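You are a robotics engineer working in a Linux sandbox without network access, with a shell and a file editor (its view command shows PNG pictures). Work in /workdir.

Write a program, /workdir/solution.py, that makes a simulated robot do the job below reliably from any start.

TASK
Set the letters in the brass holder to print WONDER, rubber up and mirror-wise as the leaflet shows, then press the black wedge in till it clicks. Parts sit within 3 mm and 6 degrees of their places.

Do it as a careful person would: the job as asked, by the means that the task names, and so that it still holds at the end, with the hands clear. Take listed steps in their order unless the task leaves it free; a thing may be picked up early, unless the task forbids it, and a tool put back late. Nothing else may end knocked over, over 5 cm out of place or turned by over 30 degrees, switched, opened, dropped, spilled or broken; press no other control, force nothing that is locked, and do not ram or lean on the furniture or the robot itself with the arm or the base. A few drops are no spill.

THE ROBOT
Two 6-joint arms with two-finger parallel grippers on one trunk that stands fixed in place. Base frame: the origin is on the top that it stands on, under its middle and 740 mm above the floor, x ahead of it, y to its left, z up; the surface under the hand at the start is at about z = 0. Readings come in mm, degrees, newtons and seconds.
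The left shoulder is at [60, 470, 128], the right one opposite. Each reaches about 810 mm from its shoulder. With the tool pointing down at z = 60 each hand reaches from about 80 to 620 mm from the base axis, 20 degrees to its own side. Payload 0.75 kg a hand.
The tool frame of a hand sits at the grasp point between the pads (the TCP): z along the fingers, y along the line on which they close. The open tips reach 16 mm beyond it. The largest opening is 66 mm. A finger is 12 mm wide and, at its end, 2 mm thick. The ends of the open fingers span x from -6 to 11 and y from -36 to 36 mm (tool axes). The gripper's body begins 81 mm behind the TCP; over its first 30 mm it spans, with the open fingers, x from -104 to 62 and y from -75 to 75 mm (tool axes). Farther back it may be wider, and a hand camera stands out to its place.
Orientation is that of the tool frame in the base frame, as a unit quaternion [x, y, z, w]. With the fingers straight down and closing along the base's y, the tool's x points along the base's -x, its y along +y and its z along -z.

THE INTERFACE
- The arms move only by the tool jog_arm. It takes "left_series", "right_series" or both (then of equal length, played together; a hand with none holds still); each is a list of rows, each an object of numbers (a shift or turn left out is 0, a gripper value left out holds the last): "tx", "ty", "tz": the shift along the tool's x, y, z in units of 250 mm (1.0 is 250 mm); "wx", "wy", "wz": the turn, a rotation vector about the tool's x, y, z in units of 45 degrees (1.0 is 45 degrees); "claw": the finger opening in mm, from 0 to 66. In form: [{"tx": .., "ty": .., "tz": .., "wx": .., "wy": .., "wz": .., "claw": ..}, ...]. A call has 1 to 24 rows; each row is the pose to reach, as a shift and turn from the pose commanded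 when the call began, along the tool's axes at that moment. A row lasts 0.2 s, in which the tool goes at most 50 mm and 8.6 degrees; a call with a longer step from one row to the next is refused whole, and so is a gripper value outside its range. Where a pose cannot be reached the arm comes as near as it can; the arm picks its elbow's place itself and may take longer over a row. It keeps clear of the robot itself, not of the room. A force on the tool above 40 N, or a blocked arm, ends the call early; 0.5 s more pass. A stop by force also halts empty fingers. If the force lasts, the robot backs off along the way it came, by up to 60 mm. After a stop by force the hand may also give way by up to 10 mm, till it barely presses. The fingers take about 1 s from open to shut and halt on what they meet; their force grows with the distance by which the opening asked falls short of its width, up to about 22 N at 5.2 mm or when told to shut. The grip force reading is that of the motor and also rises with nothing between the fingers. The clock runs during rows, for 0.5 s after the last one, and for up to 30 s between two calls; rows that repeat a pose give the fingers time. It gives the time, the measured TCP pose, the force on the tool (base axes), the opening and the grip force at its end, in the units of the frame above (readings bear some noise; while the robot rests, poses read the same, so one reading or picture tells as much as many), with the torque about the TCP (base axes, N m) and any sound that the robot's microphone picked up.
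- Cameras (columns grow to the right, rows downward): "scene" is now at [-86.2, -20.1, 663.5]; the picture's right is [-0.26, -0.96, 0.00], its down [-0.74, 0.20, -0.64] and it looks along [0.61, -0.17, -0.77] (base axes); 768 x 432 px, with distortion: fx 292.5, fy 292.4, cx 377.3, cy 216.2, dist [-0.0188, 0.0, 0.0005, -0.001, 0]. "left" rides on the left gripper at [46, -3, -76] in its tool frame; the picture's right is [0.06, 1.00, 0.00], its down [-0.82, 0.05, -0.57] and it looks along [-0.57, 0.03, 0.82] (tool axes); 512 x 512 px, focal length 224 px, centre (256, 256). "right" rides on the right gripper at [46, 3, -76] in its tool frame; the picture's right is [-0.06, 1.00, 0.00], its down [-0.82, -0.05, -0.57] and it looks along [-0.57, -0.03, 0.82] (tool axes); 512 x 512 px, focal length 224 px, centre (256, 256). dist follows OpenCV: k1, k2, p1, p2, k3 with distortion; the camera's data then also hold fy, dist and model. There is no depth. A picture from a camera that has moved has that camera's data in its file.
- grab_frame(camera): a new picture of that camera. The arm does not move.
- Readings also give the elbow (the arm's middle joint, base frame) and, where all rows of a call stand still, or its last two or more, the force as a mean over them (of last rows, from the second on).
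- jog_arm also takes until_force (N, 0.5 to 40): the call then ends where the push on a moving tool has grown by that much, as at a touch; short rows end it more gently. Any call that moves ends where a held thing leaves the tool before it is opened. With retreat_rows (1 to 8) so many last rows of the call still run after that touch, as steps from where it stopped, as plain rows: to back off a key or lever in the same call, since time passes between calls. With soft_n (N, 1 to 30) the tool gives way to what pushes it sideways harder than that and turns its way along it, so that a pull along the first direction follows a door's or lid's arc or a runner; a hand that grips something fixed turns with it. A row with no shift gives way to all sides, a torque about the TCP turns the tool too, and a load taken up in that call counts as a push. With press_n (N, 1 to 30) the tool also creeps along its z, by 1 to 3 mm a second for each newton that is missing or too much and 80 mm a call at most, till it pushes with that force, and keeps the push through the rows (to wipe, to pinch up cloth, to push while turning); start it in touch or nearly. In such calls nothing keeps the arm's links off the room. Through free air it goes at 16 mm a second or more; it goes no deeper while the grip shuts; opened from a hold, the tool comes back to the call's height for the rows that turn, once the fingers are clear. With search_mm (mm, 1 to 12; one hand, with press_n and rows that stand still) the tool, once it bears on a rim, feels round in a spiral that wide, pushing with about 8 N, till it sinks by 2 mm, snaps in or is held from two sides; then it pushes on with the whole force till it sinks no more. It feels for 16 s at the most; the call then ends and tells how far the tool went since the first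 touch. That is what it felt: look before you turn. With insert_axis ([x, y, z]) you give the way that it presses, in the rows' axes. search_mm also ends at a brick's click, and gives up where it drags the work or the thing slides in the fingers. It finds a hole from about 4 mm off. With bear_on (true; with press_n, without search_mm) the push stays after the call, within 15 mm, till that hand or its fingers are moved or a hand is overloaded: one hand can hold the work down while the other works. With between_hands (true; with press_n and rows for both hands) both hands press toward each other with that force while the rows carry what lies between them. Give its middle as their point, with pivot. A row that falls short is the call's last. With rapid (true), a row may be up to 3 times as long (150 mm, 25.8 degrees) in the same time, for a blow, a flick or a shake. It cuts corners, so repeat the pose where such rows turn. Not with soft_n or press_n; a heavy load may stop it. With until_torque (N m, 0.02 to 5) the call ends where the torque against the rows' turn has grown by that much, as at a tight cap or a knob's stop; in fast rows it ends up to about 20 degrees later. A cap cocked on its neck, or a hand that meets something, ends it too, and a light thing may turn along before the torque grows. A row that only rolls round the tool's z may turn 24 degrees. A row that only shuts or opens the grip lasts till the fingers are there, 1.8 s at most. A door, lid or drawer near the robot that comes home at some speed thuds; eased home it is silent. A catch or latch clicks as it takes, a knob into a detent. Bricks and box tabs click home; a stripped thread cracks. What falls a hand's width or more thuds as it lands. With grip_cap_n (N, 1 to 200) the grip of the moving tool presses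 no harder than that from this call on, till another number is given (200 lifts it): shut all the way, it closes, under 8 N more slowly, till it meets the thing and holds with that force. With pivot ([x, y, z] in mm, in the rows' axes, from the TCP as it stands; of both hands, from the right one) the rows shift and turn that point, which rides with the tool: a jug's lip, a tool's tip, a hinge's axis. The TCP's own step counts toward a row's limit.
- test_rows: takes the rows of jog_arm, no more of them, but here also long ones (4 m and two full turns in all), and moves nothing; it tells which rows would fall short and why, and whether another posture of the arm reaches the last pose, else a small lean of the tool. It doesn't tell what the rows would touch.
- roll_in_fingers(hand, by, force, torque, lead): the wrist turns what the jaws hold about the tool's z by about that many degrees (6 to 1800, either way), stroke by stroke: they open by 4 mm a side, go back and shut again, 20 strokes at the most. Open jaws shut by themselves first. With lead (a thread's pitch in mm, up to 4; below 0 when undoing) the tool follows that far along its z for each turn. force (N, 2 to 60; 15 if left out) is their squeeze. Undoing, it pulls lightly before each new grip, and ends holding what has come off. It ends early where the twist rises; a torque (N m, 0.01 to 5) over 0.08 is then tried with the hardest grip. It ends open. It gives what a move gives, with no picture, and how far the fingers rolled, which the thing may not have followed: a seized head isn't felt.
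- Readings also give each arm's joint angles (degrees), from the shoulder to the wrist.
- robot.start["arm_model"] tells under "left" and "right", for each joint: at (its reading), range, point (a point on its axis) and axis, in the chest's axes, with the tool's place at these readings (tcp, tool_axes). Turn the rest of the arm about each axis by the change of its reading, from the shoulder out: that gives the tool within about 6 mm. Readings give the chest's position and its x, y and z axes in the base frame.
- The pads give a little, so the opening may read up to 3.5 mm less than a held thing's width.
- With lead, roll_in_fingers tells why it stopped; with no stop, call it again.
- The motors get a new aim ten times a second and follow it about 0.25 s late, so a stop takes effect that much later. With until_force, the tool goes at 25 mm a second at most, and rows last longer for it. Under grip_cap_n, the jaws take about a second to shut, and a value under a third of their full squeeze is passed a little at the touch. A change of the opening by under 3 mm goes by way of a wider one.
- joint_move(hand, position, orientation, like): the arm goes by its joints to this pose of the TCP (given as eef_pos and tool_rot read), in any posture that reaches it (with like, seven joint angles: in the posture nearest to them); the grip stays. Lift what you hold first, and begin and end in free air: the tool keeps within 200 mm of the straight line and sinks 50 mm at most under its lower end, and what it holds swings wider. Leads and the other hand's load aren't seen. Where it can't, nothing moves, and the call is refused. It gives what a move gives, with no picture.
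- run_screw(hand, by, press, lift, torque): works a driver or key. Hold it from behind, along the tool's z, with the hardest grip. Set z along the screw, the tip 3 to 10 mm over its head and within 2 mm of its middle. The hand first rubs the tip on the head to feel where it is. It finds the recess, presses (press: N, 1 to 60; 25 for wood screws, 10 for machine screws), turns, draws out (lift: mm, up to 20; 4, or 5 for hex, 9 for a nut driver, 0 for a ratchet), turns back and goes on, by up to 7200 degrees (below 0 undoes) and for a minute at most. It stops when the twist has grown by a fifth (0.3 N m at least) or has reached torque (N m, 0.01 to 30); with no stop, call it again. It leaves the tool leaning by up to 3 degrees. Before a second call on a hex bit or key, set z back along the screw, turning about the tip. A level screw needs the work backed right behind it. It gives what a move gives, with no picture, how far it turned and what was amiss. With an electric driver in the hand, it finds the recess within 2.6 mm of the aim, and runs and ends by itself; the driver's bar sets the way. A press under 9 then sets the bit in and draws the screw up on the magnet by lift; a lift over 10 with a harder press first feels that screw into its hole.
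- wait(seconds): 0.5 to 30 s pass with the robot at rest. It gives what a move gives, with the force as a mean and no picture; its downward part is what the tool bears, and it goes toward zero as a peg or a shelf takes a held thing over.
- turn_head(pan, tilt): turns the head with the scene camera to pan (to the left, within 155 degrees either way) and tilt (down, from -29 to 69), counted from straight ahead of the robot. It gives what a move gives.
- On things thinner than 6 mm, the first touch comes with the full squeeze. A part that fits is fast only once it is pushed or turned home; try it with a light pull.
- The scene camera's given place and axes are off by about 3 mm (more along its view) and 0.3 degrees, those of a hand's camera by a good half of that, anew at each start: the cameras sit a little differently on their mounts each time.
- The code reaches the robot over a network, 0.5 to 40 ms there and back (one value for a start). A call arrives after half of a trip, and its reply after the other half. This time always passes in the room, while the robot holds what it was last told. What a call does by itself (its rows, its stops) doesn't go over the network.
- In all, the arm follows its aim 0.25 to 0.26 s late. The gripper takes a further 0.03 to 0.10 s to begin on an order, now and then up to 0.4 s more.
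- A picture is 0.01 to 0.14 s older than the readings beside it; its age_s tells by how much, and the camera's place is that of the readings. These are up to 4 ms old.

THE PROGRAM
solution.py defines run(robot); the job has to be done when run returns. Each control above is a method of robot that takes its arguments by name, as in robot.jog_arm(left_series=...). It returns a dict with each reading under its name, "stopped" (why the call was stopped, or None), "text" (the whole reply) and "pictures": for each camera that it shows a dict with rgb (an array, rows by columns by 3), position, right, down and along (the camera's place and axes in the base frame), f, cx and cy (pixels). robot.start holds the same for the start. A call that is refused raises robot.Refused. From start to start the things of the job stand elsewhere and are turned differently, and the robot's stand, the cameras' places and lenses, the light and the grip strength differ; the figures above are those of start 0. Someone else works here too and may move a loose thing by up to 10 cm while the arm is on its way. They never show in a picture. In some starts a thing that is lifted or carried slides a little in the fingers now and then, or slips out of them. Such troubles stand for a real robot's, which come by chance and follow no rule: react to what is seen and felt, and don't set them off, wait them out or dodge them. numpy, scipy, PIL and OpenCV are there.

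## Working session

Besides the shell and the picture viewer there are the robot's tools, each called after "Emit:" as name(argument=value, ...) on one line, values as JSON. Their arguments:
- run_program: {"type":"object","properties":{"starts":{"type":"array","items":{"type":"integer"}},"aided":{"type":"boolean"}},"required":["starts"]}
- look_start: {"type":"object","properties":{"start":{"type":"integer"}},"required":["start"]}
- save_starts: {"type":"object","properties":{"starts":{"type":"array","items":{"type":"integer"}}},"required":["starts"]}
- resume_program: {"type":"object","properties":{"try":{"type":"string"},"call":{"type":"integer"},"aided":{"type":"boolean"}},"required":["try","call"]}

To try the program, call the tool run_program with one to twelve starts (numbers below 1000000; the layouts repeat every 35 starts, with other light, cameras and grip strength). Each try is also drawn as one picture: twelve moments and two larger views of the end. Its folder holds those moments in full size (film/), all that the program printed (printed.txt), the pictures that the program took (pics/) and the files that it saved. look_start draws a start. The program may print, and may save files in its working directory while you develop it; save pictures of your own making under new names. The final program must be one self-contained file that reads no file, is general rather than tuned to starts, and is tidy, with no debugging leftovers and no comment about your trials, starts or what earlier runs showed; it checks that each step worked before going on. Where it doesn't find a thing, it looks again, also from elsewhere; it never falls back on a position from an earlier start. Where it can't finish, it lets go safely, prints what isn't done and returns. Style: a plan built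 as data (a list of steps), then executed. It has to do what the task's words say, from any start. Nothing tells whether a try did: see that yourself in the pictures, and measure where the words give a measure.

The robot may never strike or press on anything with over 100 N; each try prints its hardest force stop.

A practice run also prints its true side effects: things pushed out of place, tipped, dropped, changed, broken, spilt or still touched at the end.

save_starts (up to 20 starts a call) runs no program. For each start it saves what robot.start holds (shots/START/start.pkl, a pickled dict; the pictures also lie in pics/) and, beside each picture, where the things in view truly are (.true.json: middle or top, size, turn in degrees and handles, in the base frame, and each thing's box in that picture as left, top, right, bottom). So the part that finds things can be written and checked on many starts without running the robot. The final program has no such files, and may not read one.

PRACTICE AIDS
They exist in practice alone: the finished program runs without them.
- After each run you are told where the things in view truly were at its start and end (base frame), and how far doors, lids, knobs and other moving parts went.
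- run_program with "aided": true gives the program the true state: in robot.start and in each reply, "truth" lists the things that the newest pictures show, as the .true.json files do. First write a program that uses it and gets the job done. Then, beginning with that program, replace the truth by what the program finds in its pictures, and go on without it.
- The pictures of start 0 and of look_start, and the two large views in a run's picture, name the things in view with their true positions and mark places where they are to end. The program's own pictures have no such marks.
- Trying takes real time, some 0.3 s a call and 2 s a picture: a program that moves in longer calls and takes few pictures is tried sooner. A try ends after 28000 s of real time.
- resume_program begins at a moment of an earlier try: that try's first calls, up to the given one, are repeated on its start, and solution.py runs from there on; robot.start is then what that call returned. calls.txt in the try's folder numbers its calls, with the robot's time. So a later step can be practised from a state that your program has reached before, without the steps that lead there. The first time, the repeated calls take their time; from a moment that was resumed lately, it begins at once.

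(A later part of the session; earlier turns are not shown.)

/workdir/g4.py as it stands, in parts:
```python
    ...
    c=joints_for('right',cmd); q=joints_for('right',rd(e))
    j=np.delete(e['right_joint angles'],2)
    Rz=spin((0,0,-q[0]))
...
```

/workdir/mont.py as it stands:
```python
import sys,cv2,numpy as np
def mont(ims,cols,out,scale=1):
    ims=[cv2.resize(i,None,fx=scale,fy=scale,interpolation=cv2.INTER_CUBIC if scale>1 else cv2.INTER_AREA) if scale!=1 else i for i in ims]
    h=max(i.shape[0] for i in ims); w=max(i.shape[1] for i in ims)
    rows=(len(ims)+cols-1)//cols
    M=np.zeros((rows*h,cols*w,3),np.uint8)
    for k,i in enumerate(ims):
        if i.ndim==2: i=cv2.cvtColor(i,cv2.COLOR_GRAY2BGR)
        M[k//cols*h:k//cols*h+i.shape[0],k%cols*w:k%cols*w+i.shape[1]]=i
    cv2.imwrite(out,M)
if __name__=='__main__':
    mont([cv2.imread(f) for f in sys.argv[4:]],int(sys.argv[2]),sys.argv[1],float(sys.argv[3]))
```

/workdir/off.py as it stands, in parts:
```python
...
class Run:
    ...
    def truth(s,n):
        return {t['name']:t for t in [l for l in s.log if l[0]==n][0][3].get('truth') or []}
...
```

```bash
cd /workdir && cat parts/p5.py
```

```text
# ---------------------------------------------------------------------------------------- the job

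HOVER = 58.0                                     # a carried piece's foot over the holder's base
ENTRY_SIDE, ENTRY_ROLL = 3.5, 5.0                # a piece enters with one edge of its foot first
SLIDES = sorted(itertools.product((0, 4, -4, 8, -8), (0, 6), (0, 16, -16, 32, -32)),
                key=lambda slide: np.abs(slide) @ (4, 2, 1))     # in the fingers: x, z and pitch
ATTEMPTS = 7


class Job:
    def __init__(self, robot):
        self.robot, self.arms = robot, {hand: Arm(robot, hand) for hand in SIDE}
        self.room, self.arm = Room(self.arms), self.arms["left"]
        self.held, self.hold = None, None        # the piece in the hand, and the tool's pose on it
        self.direct = False                      # whether this hold is the one to set it with
        self.entry = 1                           # the side of the channel to enter from
        self.stale = False                       # whether things may have moved since the survey

    # ------------------------------------------------------------------------------------ moving

    def travel(self, goal, claw=None):
        arm = self.arm
        opening = max(arm.value("grip_width"), claw or 0)
        arm.follow(self.room.route(arm.hand, arm.tool(), goal, opening), claw)
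        self.check_grip()

    def rise(self, height):
        tool = self.arm.tool()
        self.arm.glide(lifted(self.arm.hand, tool, height), lifted(self.arm.hand, tool, height / 2))

    def park(self):
        home = upright(395, SHOULDER[self.arm.hand][1], 0, 230) @ DOWN
        if apart(home, self.arm.tool()) > 30:
            self.travel(home)

    def use(self, hand):
        """Give the table to one arm."""
        if hand != self.arm.hand:
            self.park()
            self.arm = self.arms[hand]

    def release(self):
        """Ease off, let go and lift the hand away."""
        self.arm.glide(self.arm.tool())
        self.held, opening = None, self.arm.value("grip_width") + 13
        self.arm.grip(min(opening, 66))
        self.rise(55)

    def check_grip(self):
        if self.held and self.arm.value("grip_width") < grasp_width(self.held, self.hold) - 7:
            raise Trouble(f"the {self.held} has left the fingers")

    # ----------------------------------------------------------------------------------- looking

    def survey(self):
        """Look over the table with the head, the arms out of the way."""
        self.park()
        for pan, tilt in ((-20, 62), (0, 66), (-40, 58)):
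            self.robot.turn_head(pan=pan, tilt=tilt)
            picture = self.robot.grab_frame(camera="scene")["pictures"]["scene"]
            if self.room.survey(View(picture, camera_pose(picture))):
                self.stale = False
                return
        raise Trouble("the holder is not in sight")

    def level(self, view, place, spread):
        """Learn the hand's tilt from a thing that lies flat; gives that thing's true pose."""
        spread = place[:3, :3] @ np.diag(np.square(spread)) @ place[:3, :3].T
        return self.arm.learn(view, righting(place), spread) @ place

    def study(self):
        """Take a picture with the hand and note the loose pieces in it."""
        view = self.arm.look()
        for _, fit in self.room.read(view, self.arm.tilt_doubt())[:1]:
            distance = np.linalg.norm(view.camera[:3, 3] - carry(fit.pose, (0, 0, RUBBER_TOP)))
            if distance < 200:
                self.level(view, fit.pose, ((distance / 140) ** 2, (distance / 140) ** 2, 100))
        return view, self.room.notice(view, self.arm.tilt_doubt())

    def visit(self, point, distance=160, **options):
        """Bring a hand's camera over a point; tells whether that can be done."""
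        found = self.room.viewpoint(self.arm, point, distance, **options)
        if found:
            self.use(found[0])
            self.travel(found[1], 60)
        return bool(found)

    def find(self, name):
        """Look at one unknown thing after the other, and then all over, till a piece is found."""
        room = self.room
        for thorough in (False, False, True):
            if name in room.pieces:
                return
            if self.stale:
                self.survey()
            visited, fallen, shades = [], [], room.shades * thorough
            while name not in room.pieces:
                spots = [spot for spot in room.strangers()
                         if all(np.linalg.norm(spot - done) > 20 for done in visited)]
                if not spots and (fallen or not shades):
                    break
                spots.sort(key=lambda spot: (spot[1] > 150, apart(pose(spot), self.arm.tool())))
                visited.append((spots or shades).pop(0))
                if self.visit(visited[-1] + (0, 0, 12)):
                    view, patches = self.study()
                    fits = [view.make_out(name, spot, TUMBLED, 0, self.arm.tilt_doubt())
                            for spot in patches * (name in room.dropped - {WEDGE})
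                            if view.shows(spot, 15)]
                    fallen += filter(None, fits)
            if name not in room.pieces and fallen:
                room.note(name, max(fallen, key=lambda fit: fit.share).pose)
            self.stale = name not in room.pieces
        if name not in room.pieces:
            raise Trouble(f"the {name} is nowhere to be seen")

    def sight_piece(self, view, name, guess):
        """The exact pose of a loose piece that lies about where it is thought to."""
        shape = (TOPS if self.room.in_holder(guess[:3, 3]) else SHAPES)[name]
        _, guess = view.best_outline(shape, nudges(guess, *[np.linspace(-6, 6, 9)] * 2, [0]))
        fit = view.fit(shape, guess, spread_of(guess, self.arm.tilt_doubt()), (4, 3, 2, 2))
        if fit.share < 0.6 or fit.count < 8:
            raise Trouble(f"the {name} is not where it was")
        doubt = 1 if shape is SHAPES[name] else 4
        piece = self.level(view, fit.pose, doubt + 100 * np.round(abs(fit.pose[2, :3])))
        return turned(piece, righting(piece), SHAPES[name].middle + 9 * piece[2, :3])

    def sight_hold(self, view, on_brass=False):
        """See how the piece sits in the fingers; over brass, only if its top has moved."""
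        name, free, fits = self.held, abs(self.hold[:3, 1]), []
        blind, piece = view.blind * (name == WEDGE), inverse(self.hold)
        if on_brass and view.fit(TOPS[name], view.tool @ piece, [0.01] * 6, (2,), blind).share > 0.68:
            return
        for x, z, pitch in SLIDES:
            guess = view.tool @ shift(x, 0, z + 12) @ turn(y=pitch) @ shift(z=-12) @ piece
            fit = view.fit(SHAPES[name], guess, np.r_[1 + 7 * free, 4 - 3 * free], blind=blind,
                           on_brass=on_brass)
            legible = name != WEDGE and carry(inverse(fit.pose), view.camera[:3, 3])[2] > 55
            score = (fit.share + (view.reads(name, fit.pose) if legible else 0.75)
                     - angle_between(view.tool @ piece, fit.pose) / 150)
            fits.append((score, fit))
            if score > 1.62:
                break
        score, fit = max(fits, key=lambda pair: pair[0])
        if fit.share < 0.55 or score < 1.15:
            raise Trouble(f"the {name} does not sit right in the fingers")
        self.hold = inverse(fit.pose) @ view.tool

    def sight_holder(self, view, search=True):
        """Find the holder in a hand's picture, or without a search, only trim its pose."""
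        room, blind, tilt = self.room, view.blind.copy(), self.arm.tilt_doubt()
        guess, shape = room.holder, FilledHolder(len(room.row[:LETTERS]), room.slack)
        if self.held:
            view.cover(blind, carry(view.tool @ inverse(self.hold), SHAPES[self.held].corners))
        if search:
            places = nudges(guess, range(-30, 31, 3), range(-24, 25, 3), range(-9, 10, 3))
            _, guess = view.best_outline(shape, places, blind, 4)
        spread = (0.3 * tilt, tilt, *((5, 5, 5, 5) if search else (2, 1, 5, 3)))
        fit = view.fit(shape, guess, spread, (8, 6, 4, 3, 2, 2), blind)
        if not search and fit.count < 8 and (fit.share > 0.6 or not fit.count):
            return
        if fit.share < 0.6 or search and (fit.count < 20 or fit.across < 4):
            self.stale = search
            raise Trouble("the holder is not where it was")
        holder = self.level(view, fit.pose, (100, max(1, 70 / fit.count) ** 2, 100))
        near = np.clip(carry(inverse(holder), view.camera[:3, 3])[0], -60, 60)
        room.holder = turned(holder, righting(holder), (near, 0, RIM))

    def view_holder(self):
        """A picture of the whole holder from above."""
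        headings = yaw_of(self.room.holder) + np.array([90, -90, 65, -65, 115, -115])
        if not self.visit(carry(self.room.holder, (0, 0, RIM)), 190, headings=headings):
            raise Trouble("no hand gets over the holder")
        view = self.arm.look()
        self.sight_holder(view)
        return view

    def shortfall(self, view, letter):
        """How far from its place a picture shows a letter of the row; None if it is not there."""
        seat = self.room.holder @ shift(slot(letter), 0, FLOOR)
        places = nudges(seat, np.arange(-4, self.room.slack + 14, 0.5), (-1.5, 0, 1.5), [0])
        matches = [view.reads(letter, place) for place in places]
        if max(matches) > 0.55:
            return carry(inverse(seat), places[np.argmax(matches), :3, 3])[0]
        return None

    # ---------------------------------------------------------------------------------- handling

    def pick(self, name):
        self.find(name)
        room, planned = self.room, self.room.pieces[name]
        way = room.best_pick(name, planned)
        if way is None:
            room.forget(name)
            self.stale = True
            raise Trouble(f"no hand gets at the {name}")
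        hand, hold, self.direct = way
        self.use(hand)
        arm, width = self.arm, grasp_width(name, hold)
        self.travel(lifted(hand, planned @ hold, LOOK_HEIGHT), width + 13)
        view, _ = self.study()
        if name not in room.pieces:
            self.stale = True
            raise Trouble(f"the {name} is no longer there")
        piece = room.pieces[name]
        if name in TWO_WAY and angle_between(piece, planned) > 90:
            piece = piece @ turn(z=180)
        if apart(piece, planned) > 30 or angle_between(piece, planned) > 20:
            return
        room.failed.append((hand, piece @ hold))
        piece = self.sight_piece(view, name, piece)
        if room.table_strain(hand, name, piece, hold, leeway=8) == np.inf:
            return
        arm.settle(shift(z=LAST_LOOK) @ piece @ hold, 2.5, 2)
        piece = self.sight_piece(arm.look(), name, piece)
        if arm.settle(piece @ hold, 1.3, 4) > 4.5:
            raise Trouble(f"the fingers do not get round the {name}")
        self.held, self.hold = name, gripped(name, inverse(piece) @ arm.tool())
        room.forget(name)
        arm.grip(0)
        self.check_grip()
        room.failed.clear()
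        self.rise(60)
        self.check_grip()
        self.sight_hold(arm.look())

    def put_down(self):
        """Stand the held piece on a free part of the table, from where it can be set."""
        arm, name = self.arm, self.held
        goal = self.room.stopover(arm.hand, name, self.hold, arm.tool() @ inverse(self.hold))
        if goal is None:
            raise Trouble(f"there is no room to put the {name} down")
        self.travel(lifted(arm.hand, goal @ self.hold, 45))
        self.sight_hold(arm.look())
        arm.settle(shift(z=7) @ goal @ self.hold, 2, 3)
        arm.push(shift(z=-3) @ goal @ self.hold)
        self.check_grip()
        self.room.note(name, goal)
        self.release()

    def lookout(self, tool):
        """The least shift along the holder that has the camera over an end of it or of the row."""
        arm, room, options = self.arm, self.room, []
        marks = [(x * HOLDER_LENGTH / 2, 0, RIM) for x in (-1, 1)]
        marks += [(row_end(count) + room.slack, 0, FLOOR + RUBBER_TOP)
                  for count in {0, len(room.row[:LETTERS])} if room.row]
        for x in range(-120, 121, 5):
            place = within_reach(arm.hand, shift(*x * room.holder[:3, 0]) @ tool)
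            camera = inverse(room.holder) @ place @ arm.mount
            _, down, along = carry(inverse(camera), marks).T
            off_centre = abs(np.degrees(np.arctan2(down, along)) + 36)
            off_centre[:2] += 100 * (camera[0, 3] * np.array([-1, 1]) > HOLDER_LENGTH / 2 - 6)
            options.append((max(off_centre.min(), 5) + abs(x) / 25, place))
        return next((place for _, place in sorted(options, key=lambda option: option[0])
                     if room.strain(arm.hand, [place], DEPTH, FIXED) < 2.5), tool)

    def insert(self, setting):
        """Bring the held piece over the channel, let it down and close it up to the row."""
        arm, room, name = self.arm, self.room, self.held

        def at(z, y=0.0, roll=0.0, x=setting.entry):
            foot = shift(x, self.entry * y, z) @ turn(x=self.entry * roll)
            return room.holder @ foot @ setting.facing @ self.hold

        def look(search):
            view = arm.look()
            self.sight_hold(view, on_brass=True)
            self.sight_holder(view, search)

        self.travel(self.lookout(at(HOVER)))
        look(True)
        if not room.setting(arm.hand, name, self.hold, leeway=8):
            return
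        arm.settle(at(HOVER - 6), 2, 2)
        arm.settle(at(RIM + 7, ENTRY_SIDE, ENTRY_ROLL), 2, 2)
        look(False)
        arm.settle(at(RIM + 4, ENTRY_SIDE, ENTRY_ROLL), 1, 4)
        self.enter(at)
        if name != WEDGE:
            self.close_up(at, setting.end)
        self.check_grip()
        room.slack = setting.end - slot(name)
        self.release()
        room.row.append(name)

    def enter(self, at):
        """Dip one edge of the foot into the channel, slide to the far wall, straighten and sink."""
        arm, name = self.arm, self.held
        for deeper in (0, 2, 4):
            arm.push(at(RIM - 3 - deeper, ENTRY_SIDE, ENTRY_ROLL))
            if self.foot()[2] < RIM - 2 or self.bears():
                break
        for beyond in (1.5, 4, 7, 10):
            arm.push(at(self.foot()[2] - 0.7, -beyond, ENTRY_ROLL))
            if self.entry * self.foot()[1] < 1.6:
                break
        side, stride = self.entry * self.foot()[1] - 1, 3.5
        for _ in range(6):
            height = self.foot()[2]
            arm.push(at(max(height - stride, FLOOR - 1), side))
            sunk, side = height - self.foot()[2], self.entry * self.foot()[1]
            if self.foot()[2] < FLOOR + 2 or sunk < 1.5 and self.bears():
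                break
            stride = 4.5 if self.bears() else 7
        highest = FLOOR + (7 if name == WEDGE else 4.5)
        if self.foot()[2] > highest:
            self.sight_hold(arm.look(), on_brass=True)
        if self.foot()[2] > highest:
            self.entry = -self.entry
            raise Trouble(f"the {name} does not go down into the channel")

    def close_up(self, at, end):
        """Push the held letter along the channel, and the row before it."""
        _, side, height = self.foot() * (1, self.entry, 1)
        for beyond in (3.5, 7, 11):
            if self.foot()[0] > end + 0.5:
                self.arm.push(at(height + 1, side, x=self.foot()[0]),
                              at(height + 1, side, x=end - beyond))
        if self.foot()[2] > height + 2.5:
            self.arm.push(at(height, side, x=self.foot()[0] - 1))

    def bears(self):
        return self.arm.value("force")[2] > 4.5

    def foot(self):
        """Where the held piece's foot is in the holder's frame."""
        return (inverse(self.room.holder) @ self.arm.tool() @ inverse(self.hold))[:3, 3]

    def recover(self):
        """Get the hand into free air, and make sure of what it holds."""
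        if self.held and self.arm.value("grip_width") < grasp_width(self.held, self.hold) - 7:
            self.room.dropped.add(self.held)
            self.held, self.stale = None, True
        if self.arm.tool()[2, 3] < 80:
            self.rise(90 - self.arm.tool()[2, 3])

    # ------------------------------------------------------------------------------------- steps

    def take_stock(self):
        """Clear the view, find the holder and see which of its ends takes the wedge."""
        for hand in SIDE:
            self.use(hand)
            self.park()
            if not self.arm.calibrate():
                raise Trouble(f"the {hand} camera does not show its fingers")
        self.survey()
        view = self.view_holder()
        patch = np.array(list(itertools.product(range(-4, 5), range(-4, 5), [FLOOR])))
        plain, marked = (view.sample(view.channels[..., YELLOW], carry(
            self.room.holder, patch + (x, 0, 0))).mean() for x in (-MARK, MARK))
        if min(plain, marked) > 0.6 * max(plain, marked):
            raise Trouble("the wedge's place does not show in the holder")
        if plain < marked:
            self.room.holder = self.room.holder @ turn(z=180)

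    def set_piece(self, name):
        """Bring the row as far as this piece, and see that it is right."""
        room = self.room
        for _ in range(16):
            if self.stale:
                self.survey()
            if name in room.row:
                return self.check_row()
            if not self.held:
                self.pick(ROW[len(room.row)])
            elif self.direct and (setting := room.setting(self.arm.hand, self.held, self.hold, 8)):
                self.insert(setting)
            else:
                self.put_down()
        raise Trouble(f"the {name} cannot be brought to the holder")

    def check_row(self):
        """See that the letters are there and leave room; if not, count them as loose again."""
        room, view = self.room, self.view_holder()
        for count, letter in enumerate(room.row[:LETTERS]):
            if view.shows(carry(room.seat(letter), (0, 0, GLYPH_TOP)), 9):
                short = self.shortfall(view, letter)
                if short is None or short > most_slack(room.row[-1]) + 4.5:
                    for name in room.row[count:]:
                        room.note(name, room.seat(name))
                    del room.row[count:]
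                    raise Trouble(f"the {letter} is not in its place")
                if letter == room.row[-1]:
                    room.slack = max(0.0, short)

    def press_wedge(self):
        """Press on the wedge with the shut fingers, a little harder each time, till it clicks."""
        room = self.room
        top = room.holder @ shift(slot(WEDGE), 0, FLOOR + WEDGE_TOP)
        options = []
        for hand, heading, pitch in itertools.product(SIDE, (0, 180), (0, 12, -12, 24, -24)):
            hold = turn(z=heading) @ turn(y=pitch) @ DOWN @ pose(-FINGERTIP)
            strain = room.strain(hand, [shift(z=z) @ top @ hold for z in (0, 40)], 0, FIXED)
            options.append((strain + abs(pitch) / 6 + (hand != self.arm.hand), hand, hold))
        _, hand, hold = min(options, key=lambda option: option[0])
        self.use(hand)
        arm = self.arm

        def at(z):
            return room.holder @ shift(slot(WEDGE), 0, FLOOR + WEDGE_TOP + z) @ hold

        self.travel(self.lookout(at(36)), 0)
        self.sight_holder(arm.look())
        arm.settle(at(20), 2, 2)
        arm.settle(at(8), 1, 4)
        arm.heard = ""
        for depth in np.arange(0, 26, 1.5):
            try:
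                arm.push(at(-depth))
            except Trouble:
                break
            if "snap" in arm.heard:
                break
        if "snap" not in arm.heard:
            raise Trouble("the wedge does not click")
        self.rise(50)

    def let_go(self):
        """Leave off safely: nothing in the hand, and the hand out of the way."""
        for action in (self.recover, self.put_down, self.park):
            try:
                if self.held or action != self.put_down:
                    action()
            except (Trouble, self.robot.Refused) as trouble:
                print(f"While letting go: {trouble}.")


Step = namedtuple("Step", "words action arguments", defaults=[()])
PLAN = [
    Step("find the holder and the wedge's place in it", Job.take_stock),
    *(Step(f"set the {name}", Job.set_piece, (name,)) for name in ROW),
    Step("press the wedge in till it clicks", Job.press_wedge),
    Step("check the row", Job.check_row),
    Step("take the hands away", Job.park),
]


def carry_out(job, step):
    """Try a step until it has worked; tells whether it has."""
    for attempt in range(ATTEMPTS):
        try:
            if attempt:
                job.recover()
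            step.action(job, *step.arguments)
            return True
        except (Trouble, job.robot.Refused) as trouble:
            print(f"Trying to {step.words}: {trouble}.")
    return False


def run(robot):
    job = Job(robot)
    for number, step in enumerate(PLAN):
        if not carry_out(job, step):
            job.let_go()
            print("Not done: " + "; ".join(left.words for left in PLAN[number:]) + ".")
            return
    print("WONDER is set and the wedge has clicked.")
```

```bash
cd /workdir && cat harness.py sm.py pic.py off.py mk.sh ed.py
```

```text
# ======================= DEV HARNESS =======================
import os, sys, pickle, time, traceback
np.set_printoptions(suppress=True, precision=1, linewidth=200)
NAMES={c:f'letter {c.lower()} stamp' for c in 'WONDERAS'}; NAMES['wedge']='locking wedge'; NAMES['holder']='brass letter holder'
class Logged:
    def __init__(s,r): s.r=r; s.start=r.start; s.Refused=r.Refused; s.log=[]; s.n=0; s.last=r.start; s.truth={}; s.hook=None; s.take(r.start)
    def take(s,out):
        for t in out.get('truth') or []: s.truth[t['name']]=t
    def __getattr__(s,name):
        def f(**k):
            if s.hook: s.hook(name,k)
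            out=getattr(s.r,name)(**k); s.n+=1
            if name=='grab_frame': say('  pic',max(os.listdir('pics'),key=lambda f:int(f.split('_')[0])) if os.path.isdir('pics') else '') if 0 else None
            if 'clock' in out: s.last=out
            if name=='grab_frame': s.take(out)
            if name!='test_rows' and 'short' in out['text']: say('SHORT',[l for l in out['text'].splitlines() if 'short' in l])
            if 'leant' in out['text']: say('LEANT',[l for l in out['text'].splitlines() if 'leant' in l])
            if out.get('heard'): say('HEARD',out['heard'],out.get('right_force'),out.get('left_force'))
            if out.get('stopped'): say('STOP',out['stopped'])
            s.log.append((s.n,name,k,{a:b for a,b in out.items() if a!='pictures'})); return out
        return f
R=None; OUT=None; DEPTHS=[0]
def say(*a): print('%3d %5.0f'%(R.n,R.last['clock']),' '*DEPTHS[0],*a,file=OUT,flush=True)
def tpose(name):
    t=R.truth.get(NAMES[name]); return t and upright(*t['centre'][:2],t['yaw'],t['foot_top_z'][0])
def trel(name):
    h,p=tpose('holder'),tpose(name)
    if h is None or p is None: return ''
    return 'TRUE %s dxyz %s yaw %.0f tilt %s'%(name,carry(inverse(h),p[:3,3])-(slot(name),0,0),wrap(yaw_of(p)-yaw_of(h),180 if name in TWO_WAY else 360),R.truth[NAMES[name]]['tilt'])
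def desc(m): return '%s %s'%(m[:3,3],spin_of(m))
def trace(cls,name,after=None,before=None):
    f=getattr(cls,name)
    def g(s,*a,**k):
        if before: say(name,before(s,*a,**k))
        DEPTHS[0]+=bool(before)
        try: r=f(s,*a,**k)
        except Trouble as t:
            if before: say('!!',name,t)
            raise
        finally: DEPTHS[0]-=bool(before)
        if after: say(name,'->',after(s,r,*a,**k))
        return r
    setattr(cls,name,g); return g
def pieces(j): return ' '.join('%s(%d,%d,%d%s)'%(n,p[0,3],p[1,3],yaw_of(p),',L%d'%lean_of(p) if lean_of(p)>5 else '') for n,p in j.room.pieces.items())+' strangers '+str([tuple(np.int32(s[:2]).tolist()) for s in j.room.strangers()])
def rel(j): 
    if not j.held: return desc(j.room.holder)
    m=inverse(j.room.holder)@j.arm.tool()@inverse(j.hold); return 'piece %s %s'%(m[:3,3]-(slot(j.held),0,0),spin_of(m))
def install():
    trace(Job,'pick',before=lambda j,n:n,after=lambda j,r,n:'%s %s w %.1f direct %d hold %s'%(j.held,j.arm.hand,j.arm.value('grip_width'),j.direct,j.held and '%s pitch %.0f'%(j.hold[:3,3],pitch_of(j.hold))))
    trace(Job,'put_down',before=lambda j:j.held,after=lambda j,r:pieces(j))
    trace(Job,'insert',before=lambda j,s:'%s cost %.1f slack %.0f entry %.0f'%(j.held,s.cost,s.end-slot(j.held),s.entry-slot(j.held)))
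    trace(Job,'survey',after=lambda j,r:pieces(j)+' H '+desc(j.room.holder))
    trace(Job,'study',after=lambda j,r:pieces(j)+' off '+str(j.arm.offsets))
    trace(Job,'sight_piece',after=lambda j,r,v,n,g:desc(r)+' true '+(desc(tpose(n)) if tpose(n) is not None else ''))
    trace(Job,'sight_holder',after=lambda j,r,*a:rel(j)+' '+(trel(j.held) if j.held else ''))
    trace(Job,'check_row',after=lambda j,r:'slack %.1f '%j.room.slack+trel(j.room.row[-1]))
    trace(Job,'recover',before=lambda j:'')
    f=View.fit
    def fit(s,shape,guess,spread,*a,**k):
        r=f(s,shape,guess,spread,*a,**k); c=sys._getframe(1).f_code.co_name
        if c in('sight_holder','sight_piece') and r.share<0.8 or c=='make_out' and r.share>0.6 and shape is not SHAPES[WEDGE]: say('  fit',c,'%.2f n%d a%d'%r[1:],desc(inverse(guess)@r.pose))
        return r
    View.fit=fit
    def recorded(name):
        f=getattr(Job,name)
        def g(s,v,*a,**k):
            r=s.room; REC.append((R.n,name,a,k,dict(camera=v.camera,tool=v.tool,held=s.held,hold=s.hold,holder=r.holder,row=list(r.row),slack=r.slack,tilt=s.arm.tilt_doubt())))
            return f(s,v,*a,**k)
        setattr(Job,name,g)
    for n in ('sight_hold','sight_holder','sight_piece'): recorded(n)
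    sh=Job.sight_hold
    def sight_hold(s,v,**k):
        h=s.hold; sh(s,v,**k); d=h@inverse(s.hold)
        if np.linalg.norm(d[:3,3])>1.5 or angle_between(h,s.hold)>2: say('  SLID',desc(d),k)
    Job.sight_hold=sight_hold
    p=Arm.push
    def push(s,*goals):
        try: p(s,*goals)
        finally:
            j=JOB[0]; say('  push',rel(j) if j.held else (inverse(j.room.holder)@s.tool())[:3,3],'F',j.room.holder[:3,:3].T@s.value('force'),'w',s.value('grip_width'))
    Arm.push=push
    st=Arm.settle
    def settle(s,goal,within,tries):
        n=R.n; d=st(s,goal,within,tries)
        if d>within: say('  settle left %.1f of %.1f after %d'%(d,within,R.n-n))
        return d
    Arm.settle=settle
    i=Job.__init__
    def init(s,r): i(s,r); JOB.append(s)
    Job.__init__=init
JOB=[]; REC=[]
_run=run
def run(robot):
    global R,OUT
    R=Logged(robot); OUT=open('res.txt','w'); install()
    if 'sabotage' in globals(): sabotage(R)
    t=time.process_time()
    try: _run(R)
    finally:
        pickle.dump((R.start,R.log),open('log.pkl','wb')); pickle.dump(REC,open('rec.pkl','wb'))
        print('calls',R.n,'clock',R.last['clock'],'cpu %.0f'%(time.process_time()-t))
# sm.py run... : one summary per try from printed.txt/res.txt
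import sys,glob,re,os
for d in sorted((d for a in sys.argv[1:] for d in glob.glob(f'runs/{int(a):03d}_start*')),key=lambda d:(d[:8],int(d.split('start')[1]))):
    L=open(d+'/res.txt').read().splitlines() if os.path.exists(d+'/res.txt') else []
    c=lambda k:sum(k in l for l in L)
    print(d[5:],'picks',c('pick ->'),'relays',c('put_down ->'),'slid',sum('SLID' in l and abs(float(re.search(r'\[(.*?)\]',l)[1].split()[2]))>2.5 for l in L),'thud',c('thud'),'short',c('SHORT'),'stop',c('STOP'),'leant',c('LEANT'),'maxF %.0f'%max([0]+[abs(float(x)) for l in L if ' push ' in l for x in re.search(r'F \[(.*?)\]',l)[1].split()]),'left',sum('pick ->' in l and ' left ' in l for l in L),'calls',L and L[-1].split()[0])
# pic.py run:n1,n2 run:n3 ... : montage of the pictures taken by (or last before) those call numbers
import sys,pickle,glob,cv2
from mont import mont
def files(run):
    st,log=pickle.load(open(f'runs/{run}/log.pkl','rb'))
    fs=sorted((f for f in glob.glob(f'runs/{run}/pics/*.png') if not f.split('/')[-1].startswith('000')),key=lambda f:int(f.split('/')[-1].split('_')[0]))
    ns=[l[0] for l in log if l[1]=='grab_frame']
    return dict(zip(ns,fs[len(fs)-len(ns):]))
def full(run): return run if '_' in run else sorted(glob.glob(f'runs/{int(run.split(".")[0]):03d}_start{run.split(".")[1]}'))[0][5:]
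if __name__=='__main__':
    ims=[]
    for a in sys.argv[1:]:
        run,ns=a.split(':'); F=files(full(run))
        for n in ns.split(','):
            k=max(k for k in F if k<=int(n)); im=cv2.imread(F[k]); im=im[:330,56:456] if im.shape[0]==512 else cv2.resize(im[:,120:644],(400,330)); im=im.copy(); cv2.putText(im,run+':'+str(k),(5,20),0,0.6,(0,255,0),2); ims.append(im)
    mont(ims,min(4 if len(ims)>6 or len(ims)==4 else 3,len(ims)),'my/m1.png',1 if len(ims)>2 else 1.5)
# offline helpers: rebuild views of a logged run
import sys,pickle,re,time,json,cv2; sys.path.insert(0,'/workdir')
from core import *
from pic import files,full
from mont import mont
np.set_printoptions(suppress=True,precision=1,linewidth=200)
class Run:
    def __init__(s,run):
        s.run=run=full(run); s.F=files(run); s.start,s.log=pickle.load(open(f'runs/{run}/log.pkl','rb')); s.Refused=Exception
        s.arms={h:Arm(s,h) for h in SIDE}; s.lines=open(f'runs/{run}/res.txt').read().splitlines()
        for h in SIDE:
            n=[n for n in s.F if h in s.F[n]][0]; s.at(n); s.arms[h].calibrate()
    def at(s,n):
        f=s.F[n]; j=json.load(open(f.replace('.png','.json'))); j['rgb']=cv2.imread(f)[...,::-1].copy(); s.p=j
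        rep=[l[3] for l in s.log if l[0]<n and 'clock' in l[3] and 'right_eef_pos' in l[3]]
        for a in s.arms.values(): a.reply=rep[-1] if rep else s.start
        s.hand='left' if 'left' in f else 'right'
    def grab_frame(s,camera): return {'pictures':{camera:s.p}}
    def view(s,n):
        s.at(n); return s.arms[s.hand].look()
    def truth(s,n):
        return {t['name']:t for t in [l for l in s.log if l[0]==n][0][3].get('truth') or []}
def overlay(v,shape,place,blind=None,brass=False,box=(200,140,310,280),k=3,label=''):
    x0,y0,x1,y1=box
    im=cv2.resize(np.uint8(np.clip(v.rgb[y0:y1,x0:x1,::-1],0,255)),None,fx=k,fy=k,interpolation=cv2.INTER_CUBIC)
    pts,ways,ch=v.edge_points(shape,place,blind)
    if len(pts):
        e,o,c=v.find_edges(place,pts,ways,ch,2,brass)
        for p,q,ok in zip(v.project(carry(place,pts)),e,c):
            cv2.circle(im,tuple(np.int32((p-(x0,y0)+.5)*k)),2,(0,255,0) if ok and np.linalg.norm(p-q)<1 else (0,0,255),-1)
    cv2.putText(im,label,(5,20),0,0.6,(255,0,0),2); return im
#!/bin/bash
# mk.sh [extra]: dev solution = core + harness (+ sabotage file)
cd /workdir && python3 build.py && cat core.py harness.py $1 > solution.py && python3 -c "import ast;ast.parse(open('solution.py').read())"
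def sub(path, old, new):
    path='parts/'+path+'.py' if '.' not in path else path
    s=open(path).read(); assert s.count(old)==1,(path,old,s.count(old)); open(path,'w').write(s.replace(old,new))
def cut(path, start, end, new):
    path='parts/'+path+'.py' if '.' not in path else path
    s=open(path).read(); assert s.count(start)==1,(start,s.count(start)); a=s.index(start); b=s.index(end,a+1) if end else len(s)
    open(path,'w').write(s[:a]+new+s[b:])
```

```bash
cd /workdir && cat runs/018_start6/printed.txt | head -30; grep -n "pick\|put_down\|!!\|insert" runs/018_start6/res.txt | cut -c1-200 | head -60
```

```text
Trying to set the R: the R is not where it was.
Trying to set the O: the O cannot be brought to the holder.
Trying to set the O: the O cannot be brought to the holder.
Trying to set the O: the O cannot be brought to the holder.
Trying to set the O: the O cannot be brought to the holder.
Trying to set the O: the O cannot be brought to the holder.
Trying to set the O: the O has left the fingers.
Trying to set the O: stopped in row 2 (right hand): the held thing left the tool; the commanded pose is now the measured one.
Not done: set the O; set the W; set the wedge; press the wedge in till it clicks; check the row; take the hands away.
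calls 1273 clock 1393.8 cpu 58
3:  7     7  pick R
12:114    34   !! pick the R is not where it was
14:115    36  pick R
16:223    52  pick -> None right w 35.1 direct 1 hold None
17:223    52  pick R
22:271    72  pick -> R right w 20.8 direct 1 hold [ 7.  -0.  31.7] pitch 11
23:271    72  insert R cost 0.0 slack 0 entry 7
34:291   100  pick E
39:302   115  pick -> E right w 20.8 direct 1 hold [ 4.9  0.3 30.4] pitch -1
40:302   115  put_down E
43:310   127  put_down -> N(302,-210,130) wedge(349,-207,78) D(286,-126,-92) A(263,-9,-89) W(347,-106,155) S(336,-398,90) O(411,-148,110) E(200,-90,141) strangers [(320, 227), (194, -250)]
44:310   127  pick E
48:320   143  pick -> E right w 20.8 direct 1 hold [-3.6 -0.1 31.1] pitch 0
49:320   143  insert E cost 0.0 slack 0 entry 7
62:343   180  pick D
67:352   191  pick -> D right w 20.8 direct 1 hold [-3.5 -0.2 31.8] pitch -1
68:352   191  insert D cost 0.4 slack 0 entry 7
78:370   217  pick N
82:379   229  pick -> N right w 18.2 direct 0 hold [ 0.1 -2.5 32. ] pitch -0
83:379   229  put_down N
85:387   241  put_down -> wedge(349,-207,78) W(347,-106,155) S(336,-398,90) A(263,-9,-89) O(410,-148,109) N(260,-120,130) strangers [(320, 227), (194, -250)]
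86:387   241  pick N
90:397   255  pick -> N right w 20.8 direct 1 hold [ 7.4 -0.3 33.4] pitch -24
91:397   255  insert N cost 1.3 slack 0 entry 8
103:417   284  pick O
107:428   303  pick -> O right w 20.3 direct 0 hold [-0.3  3.1 31.7] pitch -0
108:428   303  put_down O
110:435   315  put_down -> wedge(349,-207,78) W(347,-106,155) S(336,-398,90) A(263,-9,-89) O(260,-120,107) strangers [(320, 227), (194, -250)]
111:435   315  pick O
115:446   334  pick -> O right w 20.8 direct 0 hold [-2.9 -0.2 31.2] pitch 0
116:446   334  put_down O
118:454   346  put_down -> wedge(349,-207,78) S(336,-398,90) A(263,-9,-89) W(344,-107,155) O(260,-120,107) strangers [(320, 227), (194, -250)]
119:454   346  pick O
123:462   354  pick -> O right w 20.8 direct 0 hold [-3.6 -0.1 32.2] pitch -0
124:462   354  put_down O
126:470   366  put_down -> wedge(349,-207,78) S(336,-398,90) A(263,-9,-89) W(345,-108,155) O(260,-120,106) strangers [(320, 227), (194, -250)]
127:470   366  pick O
131:479   376  pick -> O right w 20.8 direct 0 hold [-2.7 -0.2 31.5] pitch 0
132:479   376  put_down O
134:487   388  put_down -> wedge(349,-207,78) S(336,-398,90) A(263,-9,-89) W(345,-108,155) O(260,-120,106) strangers [(320, 227), (194, -250)]
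135:487   388  pick O
139:497   399  pick -> O right w 20.8 direct 0 hold [-2.7 -0.1 31.6] pitch 0
140:497   399  put_down O
142:506   411  put_down -> wedge(349,-207,78) S(336,-398,90) A(263,-9,-89) W(345,-108,155) O(260,-120,105) strangers [(320, 227), (194, -250)]
143:506   411  pick O
148:516   422  pick -> O right w 20.8 direct 0 hold [-2.3 -0.1 32.1] pitch 0
149:516   422  put_down O
151:523   433  put_down -> wedge(349,-207,78) S(336,-398,90) A(263,-9,-89) W(344,-108,155) O(260,-120,105) strangers [(320, 227), (194, -250)]
152:523   433  pick O
157:532   443  pick -> O right w 20.8 direct 0 hold [-2.3 -0.2 31.7] pitch 1
158:532   443  put_down O
160:540   454  put_down -> wedge(349,-207,78) S(336,-398,90) A(263,-9,-89) W(344,-108,155) O(260,-120,105) strangers [(320, 227), (194, -250)]
161:540   454  pick O
166:549   464  pick -> O right w 20.8 direct 0 hold [-2.3 -0.1 31.9] pitch 1
167:549   464  put_down O
169:557   475  put_down -> wedge(349,-207,78) S(336,-398,90) A(263,-9,-89) W(345,-108,155) O(260,-120,104) strangers [(320, 227), (194, -250)]
171:557   475  pick O
175:566   485  pick -> O right w 20.8 direct 0 hold [-2.9 -0.2 31.3] pitch 0
176:566   485  put_down O
178:574   496  put_down -> wedge(349,-207,78) S(336,-398,90) A(263,-9,-89) W(344,-108,155) O(260,-120,105) strangers [(320, 227), (194, -250)]
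```

```bash
cd /workdir && cat runs/018_start21/printed.txt | head -30; grep -n "pick\|put_down\|!!\|insert\|STOP\|HEARD" runs/018_start21/res.txt | cut -c1-200 | tail -50
```

```text
Trying to set the W: stopped in row 19 (right hand): the held thing left the tool; the commanded pose is now the measured one.
Trying to set the W: the fingers do not get round the W.
Trying to set the W: the fingers do not get round the W.
Trying to set the W: the fingers do not get round the W.
Trying to set the W: the fingers do not get round the W.
Trying to set the W: the fingers do not get round the W.
Trying to set the W: the fingers do not get round the W.
Not done: set the W; set the wedge; press the wedge in till it clicks; check the row; take the hands away.
calls 283 clock 478.8 cpu 12
3:  8    13  pick R
12: 29    40  pick -> R right w 20.9 direct 1 hold [-5.1  0.  31.5] pitch 11
13: 29    40  insert R cost 1.1 slack 0 entry 7
24: 48    76  pick E
29: 59    91  pick -> E right w 20.9 direct 1 hold [ 1.4  0.3 31.6] pitch -12
30: 59    91  insert E cost 1.4 slack 0 entry 7
41: 79   124  pick D
46: 92   147  pick -> D left w 16.9 direct 0 hold [ 0.2  2.2 30.9] pitch -1
47: 92   147  put_down D
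50:102   165  put_down -> A(267,-16,-90) wedge(95,-42,90) N(152,-206,37) S(339,-412,89) W(439,-173,-113) D(200,-90,87) strangers [(341, -508), (321, 227), (284, 227), (430, -71)]
51:102   165  pick D
56:113   185  pick -> D right w 20.9 direct 1 hold [-7.3 -0.1 32.2] pitch 12
57:113   185  insert D cost 3.0 slack 0 entry 7
67:132   217  pick N
72:141   229  pick -> N right w 20.9 direct 1 hold [ 6.7 -0.1 32.4] pitch 16
73:141   229  insert N cost 1.8 slack 0 entry 8
83:158   263  pick O
89:171   283  pick -> O right w 20.9 direct 1 hold [ 7.3  0.2 31.2] pitch 19
90:171   283  insert O cost 2.0 slack 0 entry 7
101:192   323  pick W
105:202   339  pick -> W right w 20.9 direct 1 hold [-6.7  0.1 29.9] pitch 23
106:202   339  insert W cost 2.6 slack 0 entry 8
107:204   348   HEARD thud [2.5, 2.4, -0.7] [0.2, 0.2, -0.3]
108:204   348   STOP stopped in row 19 (right hand): the held thing left the tool; the commanded pose is now the measured one
109:204   348   !! insert stopped in row 19 (right hand): the held thing left the tool; the commanded pose is now the measured one
112:207   353  pick W
126:228   392   !! pick the fingers do not get round the W
128:229   395  pick W
134:239   410   !! pick the fingers do not get round the W
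136:240   413  pick W
142:249   423   !! pick the fingers do not get round the W
144:250   426  pick W
150:259   437   !! pick the fingers do not get round the W
152:260   439  pick W
158:270   455   !! pick the fingers do not get round the W
160:271   457  pick W
166:280   470   !! pick the fingers do not get round the W
```

```bash
cd /workdir && sed -n 105,166p runs/018_start21/res.txt | cut -c1-260; sed -n 1,22p runs/018_start6/res.txt | cut -c1-260; sed -n 103,122p runs/018_start6/res.txt | cut -c1-260
```

```text
202   339  pick -> W right w 20.9 direct 1 hold [-6.7  0.1 29.9] pitch 23
202   339  insert W cost 2.6 slack 0 entry 8
204   348   HEARD thud [2.5, 2.4, -0.7] [0.2, 0.2, -0.3]
204   348   STOP stopped in row 19 (right hand): the held thing left the tool; the commanded pose is now the measured one
204   348   !! insert stopped in row 19 (right hand): the held thing left the tool; the commanded pose is now the measured one
204   348  recover 
207   353  survey -> A(270,-18,-91) wedge(97,-42,-90) S(339,-409,89) strangers [(430, -71), (324, -309), (321, 227), (284, 227)] H [457.1 -31.9  -2.7] [-0.   0.  91.3]
207   353  pick W
209   356   study -> A(270,-18,-91) wedge(97,-42,-90) S(336,-411,88) strangers [(430, -71), (321, 227), (284, 227), (329, -302)] off [0.  0.  0.  0.  0.8 1.6]
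209   356     fit make_out 0.81 n25 a25 [-0.1  0.9 -0.4] [ 4.5 -0.   0. ]
209   356     fit make_out 0.81 n25 a25 [-0.1 -0.7 -0.6] [-7.4 -0.  -0. ]
209   356     fit make_out 0.74 n28 a7 [ 1.8  4.7 -0.6] [-0.   1.6 -0. ]
209   356     fit make_out 0.81 n25 a25 [-0.1  4.   0.5] [16.4 -0.  -0. ]
211   359   study -> A(270,-18,-91) wedge(97,-42,-90) S(336,-411,88) strangers [(321, 227), (284, 227), (329, -302)] off [0.  0.  0.  0.  0.8 1.6]
215   371   study -> A(270,-18,-91) wedge(97,-42,-90) S(336,-411,88) strangers [(329, -302), (403, 218), (335, 233)] off [ 0.   0.1  0.1 -0.9  0.1 -0.1]
217   373   study -> A(270,-18,-91) wedge(97,-42,-90) S(336,-411,88) strangers [(329, -302)] off [ 0.   0.1  0.1 -0.9  0.1 -0.1]
221   384   study -> A(270,-18,-91) wedge(97,-42,-90) W(328,-318,102,L90) S(338,-411,89) strangers [] off [0.  0.  0.  0.  0.8 1.6]
221   384   sight_piece -> [ 329.7 -317.7   11.2] [-70.8  68.3  70.8] true [ 328. -304.    0.] [ 0.  0. 91.]
223   387     settle left 8.4 of 2.5 after 2
224   387   sight_piece -> [ 328.4 -317.5   10.9] [-70.9  68.2  70.9] true [ 328. -304.    0.] [ 0.  0. 91.]
228   392     settle left 8.9 of 1.3 after 4
228   392   !! pick the fingers do not get round the W
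228   392  recover 
229   395  pick W
232   402   study -> A(270,-18,-91) wedge(97,-42,-90) W(328,-318,102,L90) S(338,-411,89) strangers [] off [0.  0.  0.  0.  0.7 1.6]
232   402   sight_piece -> [ 330.9 -319.3   10.2] [-70.2  68.7  70.2] true [ 328. -304.    0.] [ 0.  0. 91.]
234   405     settle left 7.7 of 2.5 after 2
235   405   sight_piece -> [ 329.8 -318.9   10.3] [-70.9  68.2  70.9] true [ 328. -304.    0.] [ 0.  0. 91.]
239   410     settle left 8.1 of 1.3 after 4
239   410   !! pick the fingers do not get round the W
239   410  recover 
240   413  pick W
242   415   study -> A(270,-18,-91) wedge(97,-42,-90) W(328,-318,102,L90) S(338,-411,89) strangers [] off [0.  0.3 0.3 0.1 0.2 1.3]
242   415   sight_piece -> [ 331.2 -319.6    9.7] [-70.6  68.4  70.6] true [ 328. -304.    0.] [ 0.  0. 91.]
244   418     settle left 8.2 of 2.5 after 2
245   418   sight_piece -> [ 329.7 -319.3    9.9] [-71.4  67.9  71.4] true [ 328. -304.    0.] [ 0.  0. 91.]
249   423     settle left 8.7 of 1.3 after 4
249   423   !! pick the fingers do not get round the W
249   423  recover 
250   426  pick W
252   429   study -> A(270,-18,-91) wedge(97,-42,-90) W(328,-318,102,L90) S(337,-411,88) strangers [] off [ 0.1  0.5  0.5  0.1 -0.3  1. ]
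252   429   sight_piece -> [ 330.  -319.3   11.7] [-70.6  68.4  70.6] true [ 328. -304.    0.] [ 0.  0. 91.]
254   432     settle left 7.3 of 2.5 after 2
255   432   sight_piece -> [ 329.3 -319.5   11.4] [-70.7  68.4  70.7] true [ 328. -304.    0.] [ 0.  0. 91.]
259   437     settle left 9.0 of 1.3 after 4
259   437   !! pick the fingers do not get round the W
259   437  recover 
260   439  pick W
263   447   study -> A(270,-18,-91) wedge(97,-42,-90) W(328,-318,102,L90) S(337,-411,88) strangers [] off [ 0.   0.5  0.5  0.2 -0.2  1. ]
263   447   sight_piece -> [ 328.5 -319.6   13.8] [-70.5  68.5  70.5] true [ 328. -304.    0.] [ 0.  0. 91.]
265   450     settle left 7.9 of 2.5 after 2
266   450   sight_piece -> [ 327.8 -318.7   12.1] [-70.6  68.4  70.6] true [ 328. -304.    0.] [ 0.  0. 91.]
270   455     settle left 8.6 of 1.3 after 4
270   455   !! pick the fingers do not get round the W
270   455  recover 
271   457  pick W
273   461   study -> A(270,-18,-91) wedge(97,-42,-90) W(328,-318,102,L90) S(336,-413,88) strangers [] off [ 0.   0.5  0.5  0.2 -0.2  1. ]
273   461   sight_piece -> [ 329.6 -319.9   14. ] [-70.5  68.5  70.5] true [ 328. -304.    0.] [ 0.  0. 91.]
275   464     settle left 7.7 of 2.5 after 2
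276   464   sight_piece -> [ 328.4 -319.8   12.5] [-70.8  68.3  70.8] true [ 328. -304.    0.] [ 0.  0. 91.]
280   470     settle left 9.1 of 1.3 after 4
280   470   !! pick the fingers do not get round the W
  5     4  survey ->  strangers [(340, -410), (417, -157), (402, -198), (352, -114), (307, -217), (291, -134), (191, -408), (270, -18), (320, 227), (354, -216)] H [ 198.4 -230.4    0. ] [  0.    0.  175.6]
  7     7  sight_holder -> [ 194.9 -211.6   -3.3] [ -0.    0.  175.4] 
  7     7  pick R
  9    10   study -> N(303,-207,130) W(350,-103,156) O(414,-146,110) wedge(351,-205,78) strangers [(340, -410), (402, -198), (291, -134), (191, -408), (270, -18), (320, 227)] off [ 0.   0.3  0.3 -2.1  0.4 -0.1]
 11    12   study -> N(302,-210,130) O(413,-147,110) wedge(349,-207,78) D(286,-126,-92) W(348,-104,156) E(398,-190,140) strangers [(340, -410), (191, -408), (270, -18), (320, 227)] off [ 0.2  0.6  0.6 -2.6  0.7 -0.3]
 13    14   study -> N(302,-210,130) O(413,-147,110) wedge(349,-207,78) D(286,-126,-92) E(398,-190,140) A(263,-9,-89) W(348,-106,155) strangers [(340, -410), (191, -408), (320, 227)] off [ 0.3  0.7  0.7 -2.8  0.8 -0.4]
 15    19   study -> N(302,-210,130) O(413,-147,110) wedge(349,-207,78) D(286,-126,-92) E(398,-190,140) A(263,-9,-89) W(348,-106,155) S(339,-408,90) strangers [(191, -408), (320, 227)] off [ 0.3  0.7  0.7 -2.8  0.8 -0.4]
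 19    21   study -> N(302,-210,130) O(413,-147,110) wedge(349,-207,78) D(286,-126,-92) E(398,-190,140) A(263,-9,-89) W(348,-106,155) R(189,-404,79) S(340,-404,91) strangers [(320, 227)] off [ 0.3  0.7  0.7 -2.8  0.8 -0.5]
109    32   study -> N(302,-210,130) O(413,-147,110) wedge(349,-207,78) D(286,-126,-92) E(398,-190,140) A(263,-9,-89) W(348,-106,155) R(189,-404,79) S(340,-404,91) strangers [(320, 227)] off [ 0.3  0.7  0.7 -2.8  0.8 -0.5]
109    32   sight_piece -> [ 189.6 -402.6   -2.9] [ 0.  -0.  78.9] true [ 190. -409.    0.] [ 0.  0. 79.]
114    34     fit sight_piece 0.00 n0 a0 [0. 0. 0.] [0. 0. 0.]
114    34   !! pick the R is not where it was
114    34  recover 
115    36  pick R
223    52   study -> N(302,-210,130) O(413,-147,110) wedge(349,-207,78) D(286,-126,-92) E(398,-190,140) A(263,-9,-89) W(348,-106,155) S(340,-404,91) R(201,-346,86) strangers [(320, 227)] off [ 0.1  0.8  0.8 -2.7  1.  -0.7]
223    52  pick -> None right w 35.1 direct 1 hold None
223    52  pick R
264    63   study -> N(302,-210,130) O(413,-147,110) wedge(349,-207,78) D(286,-126,-92) E(398,-190,140) A(263,-9,-89) W(348,-106,155) R(207,-342,86) S(336,-398,90) strangers [(320, 227), (194, -250)] off [ 0.1  0.8  0.8 -2.7  1.1 -0.8]
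264    63   sight_piece -> [ 207.4 -343.3   -3.4] [-0.  -0.  86.8] true [ 213. -353.    0.] [ 0.  0. 86.]
266    65   sight_piece -> [ 206.9 -343.5   -4.2] [-0.  -0.  86.7] true [ 213. -353.    0.] [ 0.  0. 86.]
271    72     SLID [-1.8 -0.   1.2] [0.1 0.3 0.6] {}
271    72  pick -> R right w 20.8 direct 1 hold [ 7.  -0.  31.7] pitch 11
417   284  pick O
420   294   study -> wedge(349,-207,78) W(347,-106,155) S(336,-398,90) A(263,-9,-89) O(409,-148,108) strangers [(320, 227), (194, -250)] off [ 0.1  0.5  0.5 -2.4  1.9  0.1]
420   294   sight_piece -> [ 409.4 -148.9   -2. ] [  0.    0.  108.4] true [ 414. -157.    0.] [  0.   0. -71.]
422   296   sight_piece -> [ 408.6 -149.3   -2. ] [  0.   -0.  108.2] true [ 414. -157.    0.] [  0.   0. -71.]
428   303  pick -> O right w 20.3 direct 0 hold [-0.3  3.1 31.7] pitch -0
428   303  put_down O
432   310     push piece [ 50.8 106.2  -0.2] [ -0.1  -0.1 111.8] F [-0.9 -1.6  6.8] w 20.3
435   315  put_down -> wedge(349,-207,78) W(347,-106,155) S(336,-398,90) A(263,-9,-89) O(260,-120,107) strangers [(320, 227), (194, -250)]
435   315  pick O
438   324   study -> wedge(349,-207,78) S(336,-398,90) A(263,-9,-89) O(260,-121,107) W(344,-107,155) strangers [(320, 227), (194, -250)] off [ 0.1  0.6  0.6 -2.3  2.1  0.3]
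438   324   sight_piece -> [ 260.4 -121.8   -2.5] [ -0.    0.  107.7] true [ 268. -130.    0.] [  0.   0. -72.]
440   326   sight_piece -> [ 261.2 -122.5   -2.2] [ -0.    0.  108.1] true [ 268. -130.    0.] [  0.   0. -72.]
446   334  pick -> O right w 20.8 direct 0 hold [-2.9 -0.2 31.2] pitch 0
446   334  put_down O
451   341     push piece [ 50.3 107.5  -0.2] [  0.   -0.1 111.6] F [0.3 1.1 1.7] w 20.8
454   346  put_down -> wedge(349,-207,78) S(336,-398,90) A(263,-9,-89) W(344,-107,155) O(260,-120,107) strangers [(320, 227), (194, -250)]
454   346  pick O
456   347   study -> wedge(349,-207,78) S(336,-398,90) A(263,-9,-89) O(259,-120,107) W(345,-108,155) strangers [(320, 227), (194, -250)] off [ 0.1  0.6  0.6 -2.4  2.1  0.3]
456   347   sight_piece -> [ 259.5 -120.1   -2.6] [ -0.    0.  107.1] true [ 266. -127.    0.] [  0.   0. -72.]
458   349   sight_piece -> [ 259.9 -120.    -2.3] [ -0.    0.  106.9] true [ 266. -127.    0.] [  0.   0. -72.]
```

```bash
cd /workdir && cat > q1.py <<'E'
from off import *
r=Run('18.21')
for l in r.log:
    if l[0] in (222,223,225,226,227,228):
        o=l[3]; print(l[0],l[1],o.get('right_eef_pos'),o.get('right_joint angles'),o.get('right_force'),o['text'][:200].replace('\n','|'))
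print(r.truth(224).get('letter w stamp'))
E
python3 q1.py; python3 pic.py 18.21:221,224 18.6:109,114
```

```text
222 jog_arm [327.4, -293.9, 58.5] [47.5, 15.8, 0.0, 109.6, -23.6, 79.1, -36.0] [-0.3, 0.8, 0.7] clock: 386.1|left_eef_pos: [391.3, 469.9, 228.9]|left_tool_rot: [0.0, 1.0, 0.0, 0.004]|left_force: [-1.3, -1.0, -0.1]|left_ft_torque: [0.05, -0.07, 0.0]|left_grip_width: 59.9|left_grasp_force: 0.0|lef
223 jog_arm [329.2, -293.7, 59.1] [47.4, 15.9, 0.0, 109.2, -23.6, 79.2, -36.8] [-0.7, 0.2, -0.5] clock: 387.3|left_eef_pos: [391.4, 469.9, 229.0]|left_tool_rot: [0.0, 1.0, 0.0, 0.004]|left_force: [-0.8, -0.1, -0.5]|left_ft_torque: [0.01, -0.06, 0.01]|left_grip_width: 59.9|left_grasp_force: 0.0|le
225 jog_arm [329.6, -292.5, 34.2] [47.4, 18.8, 0.0, 110.5, -23.9, 75.1, -34.7] [-0.3, 1.3, 0.4] clock: 388.9|left_eef_pos: [391.5, 469.9, 229.1]|left_tool_rot: [0.0, 1.0, 0.0, 0.004]|left_force: [-2.0, -0.2, -0.3]|left_ft_torque: [0.0, -0.05, -0.01]|left_grip_width: 59.9|left_grasp_force: 0.1|le
226 jog_arm [329.5, -292.1, 33.9] [47.4, 18.8, 0.0, 110.5, -23.9, 75.1, -34.9] [0.6, -0.1, 1.0] clock: 390.0|left_eef_pos: [391.6, 469.9, 229.2]|left_tool_rot: [0.0, 1.0, 0.0, 0.004]|left_force: [-0.9, 0.2, 0.0]|left_ft_torque: [0.02, -0.06, -0.01]|left_grip_width: 59.9|left_grasp_force: 0.1|lef
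227 jog_arm [329.4, -291.6, 33.5] [47.4, 18.8, 0.0, 110.5, -23.7, 75.0, -34.8] [0.3, 0.2, -1.2] clock: 391.2|left_eef_pos: [391.6, 469.9, 229.2]|left_tool_rot: [0.0, 1.0, 0.0, 0.004]|left_force: [-2.1, 0.5, -0.8]|left_ft_torque: [0.02, -0.11, -0.03]|left_grip_width: 59.9|left_grasp_force: 0.0|le
228 jog_arm [329.2, -292.7, 33.1] [47.4, 18.9, 0.0, 110.5, -23.9, 75.1, -34.8] [0.0, -0.1, 0.1] clock: 392.3|left_eef_pos: [391.7, 469.9, 229.3]|left_tool_rot: [0.0, 1.0, 0.0, 0.004]|left_force: [-1.3, -0.3, -0.2]|left_ft_torque: [0.04, -0.02, -0.03]|left_grip_width: 59.9|left_grasp_force: 0.0|l
{'name': 'letter w stamp', 'centre': [328.0, -304.0, 14.0], 'size': [27.0, 22.0, 31.0], 'yaw': 91.0, 'tilt': 90, 'foot_top_z': [0.0, 27.0]}
```

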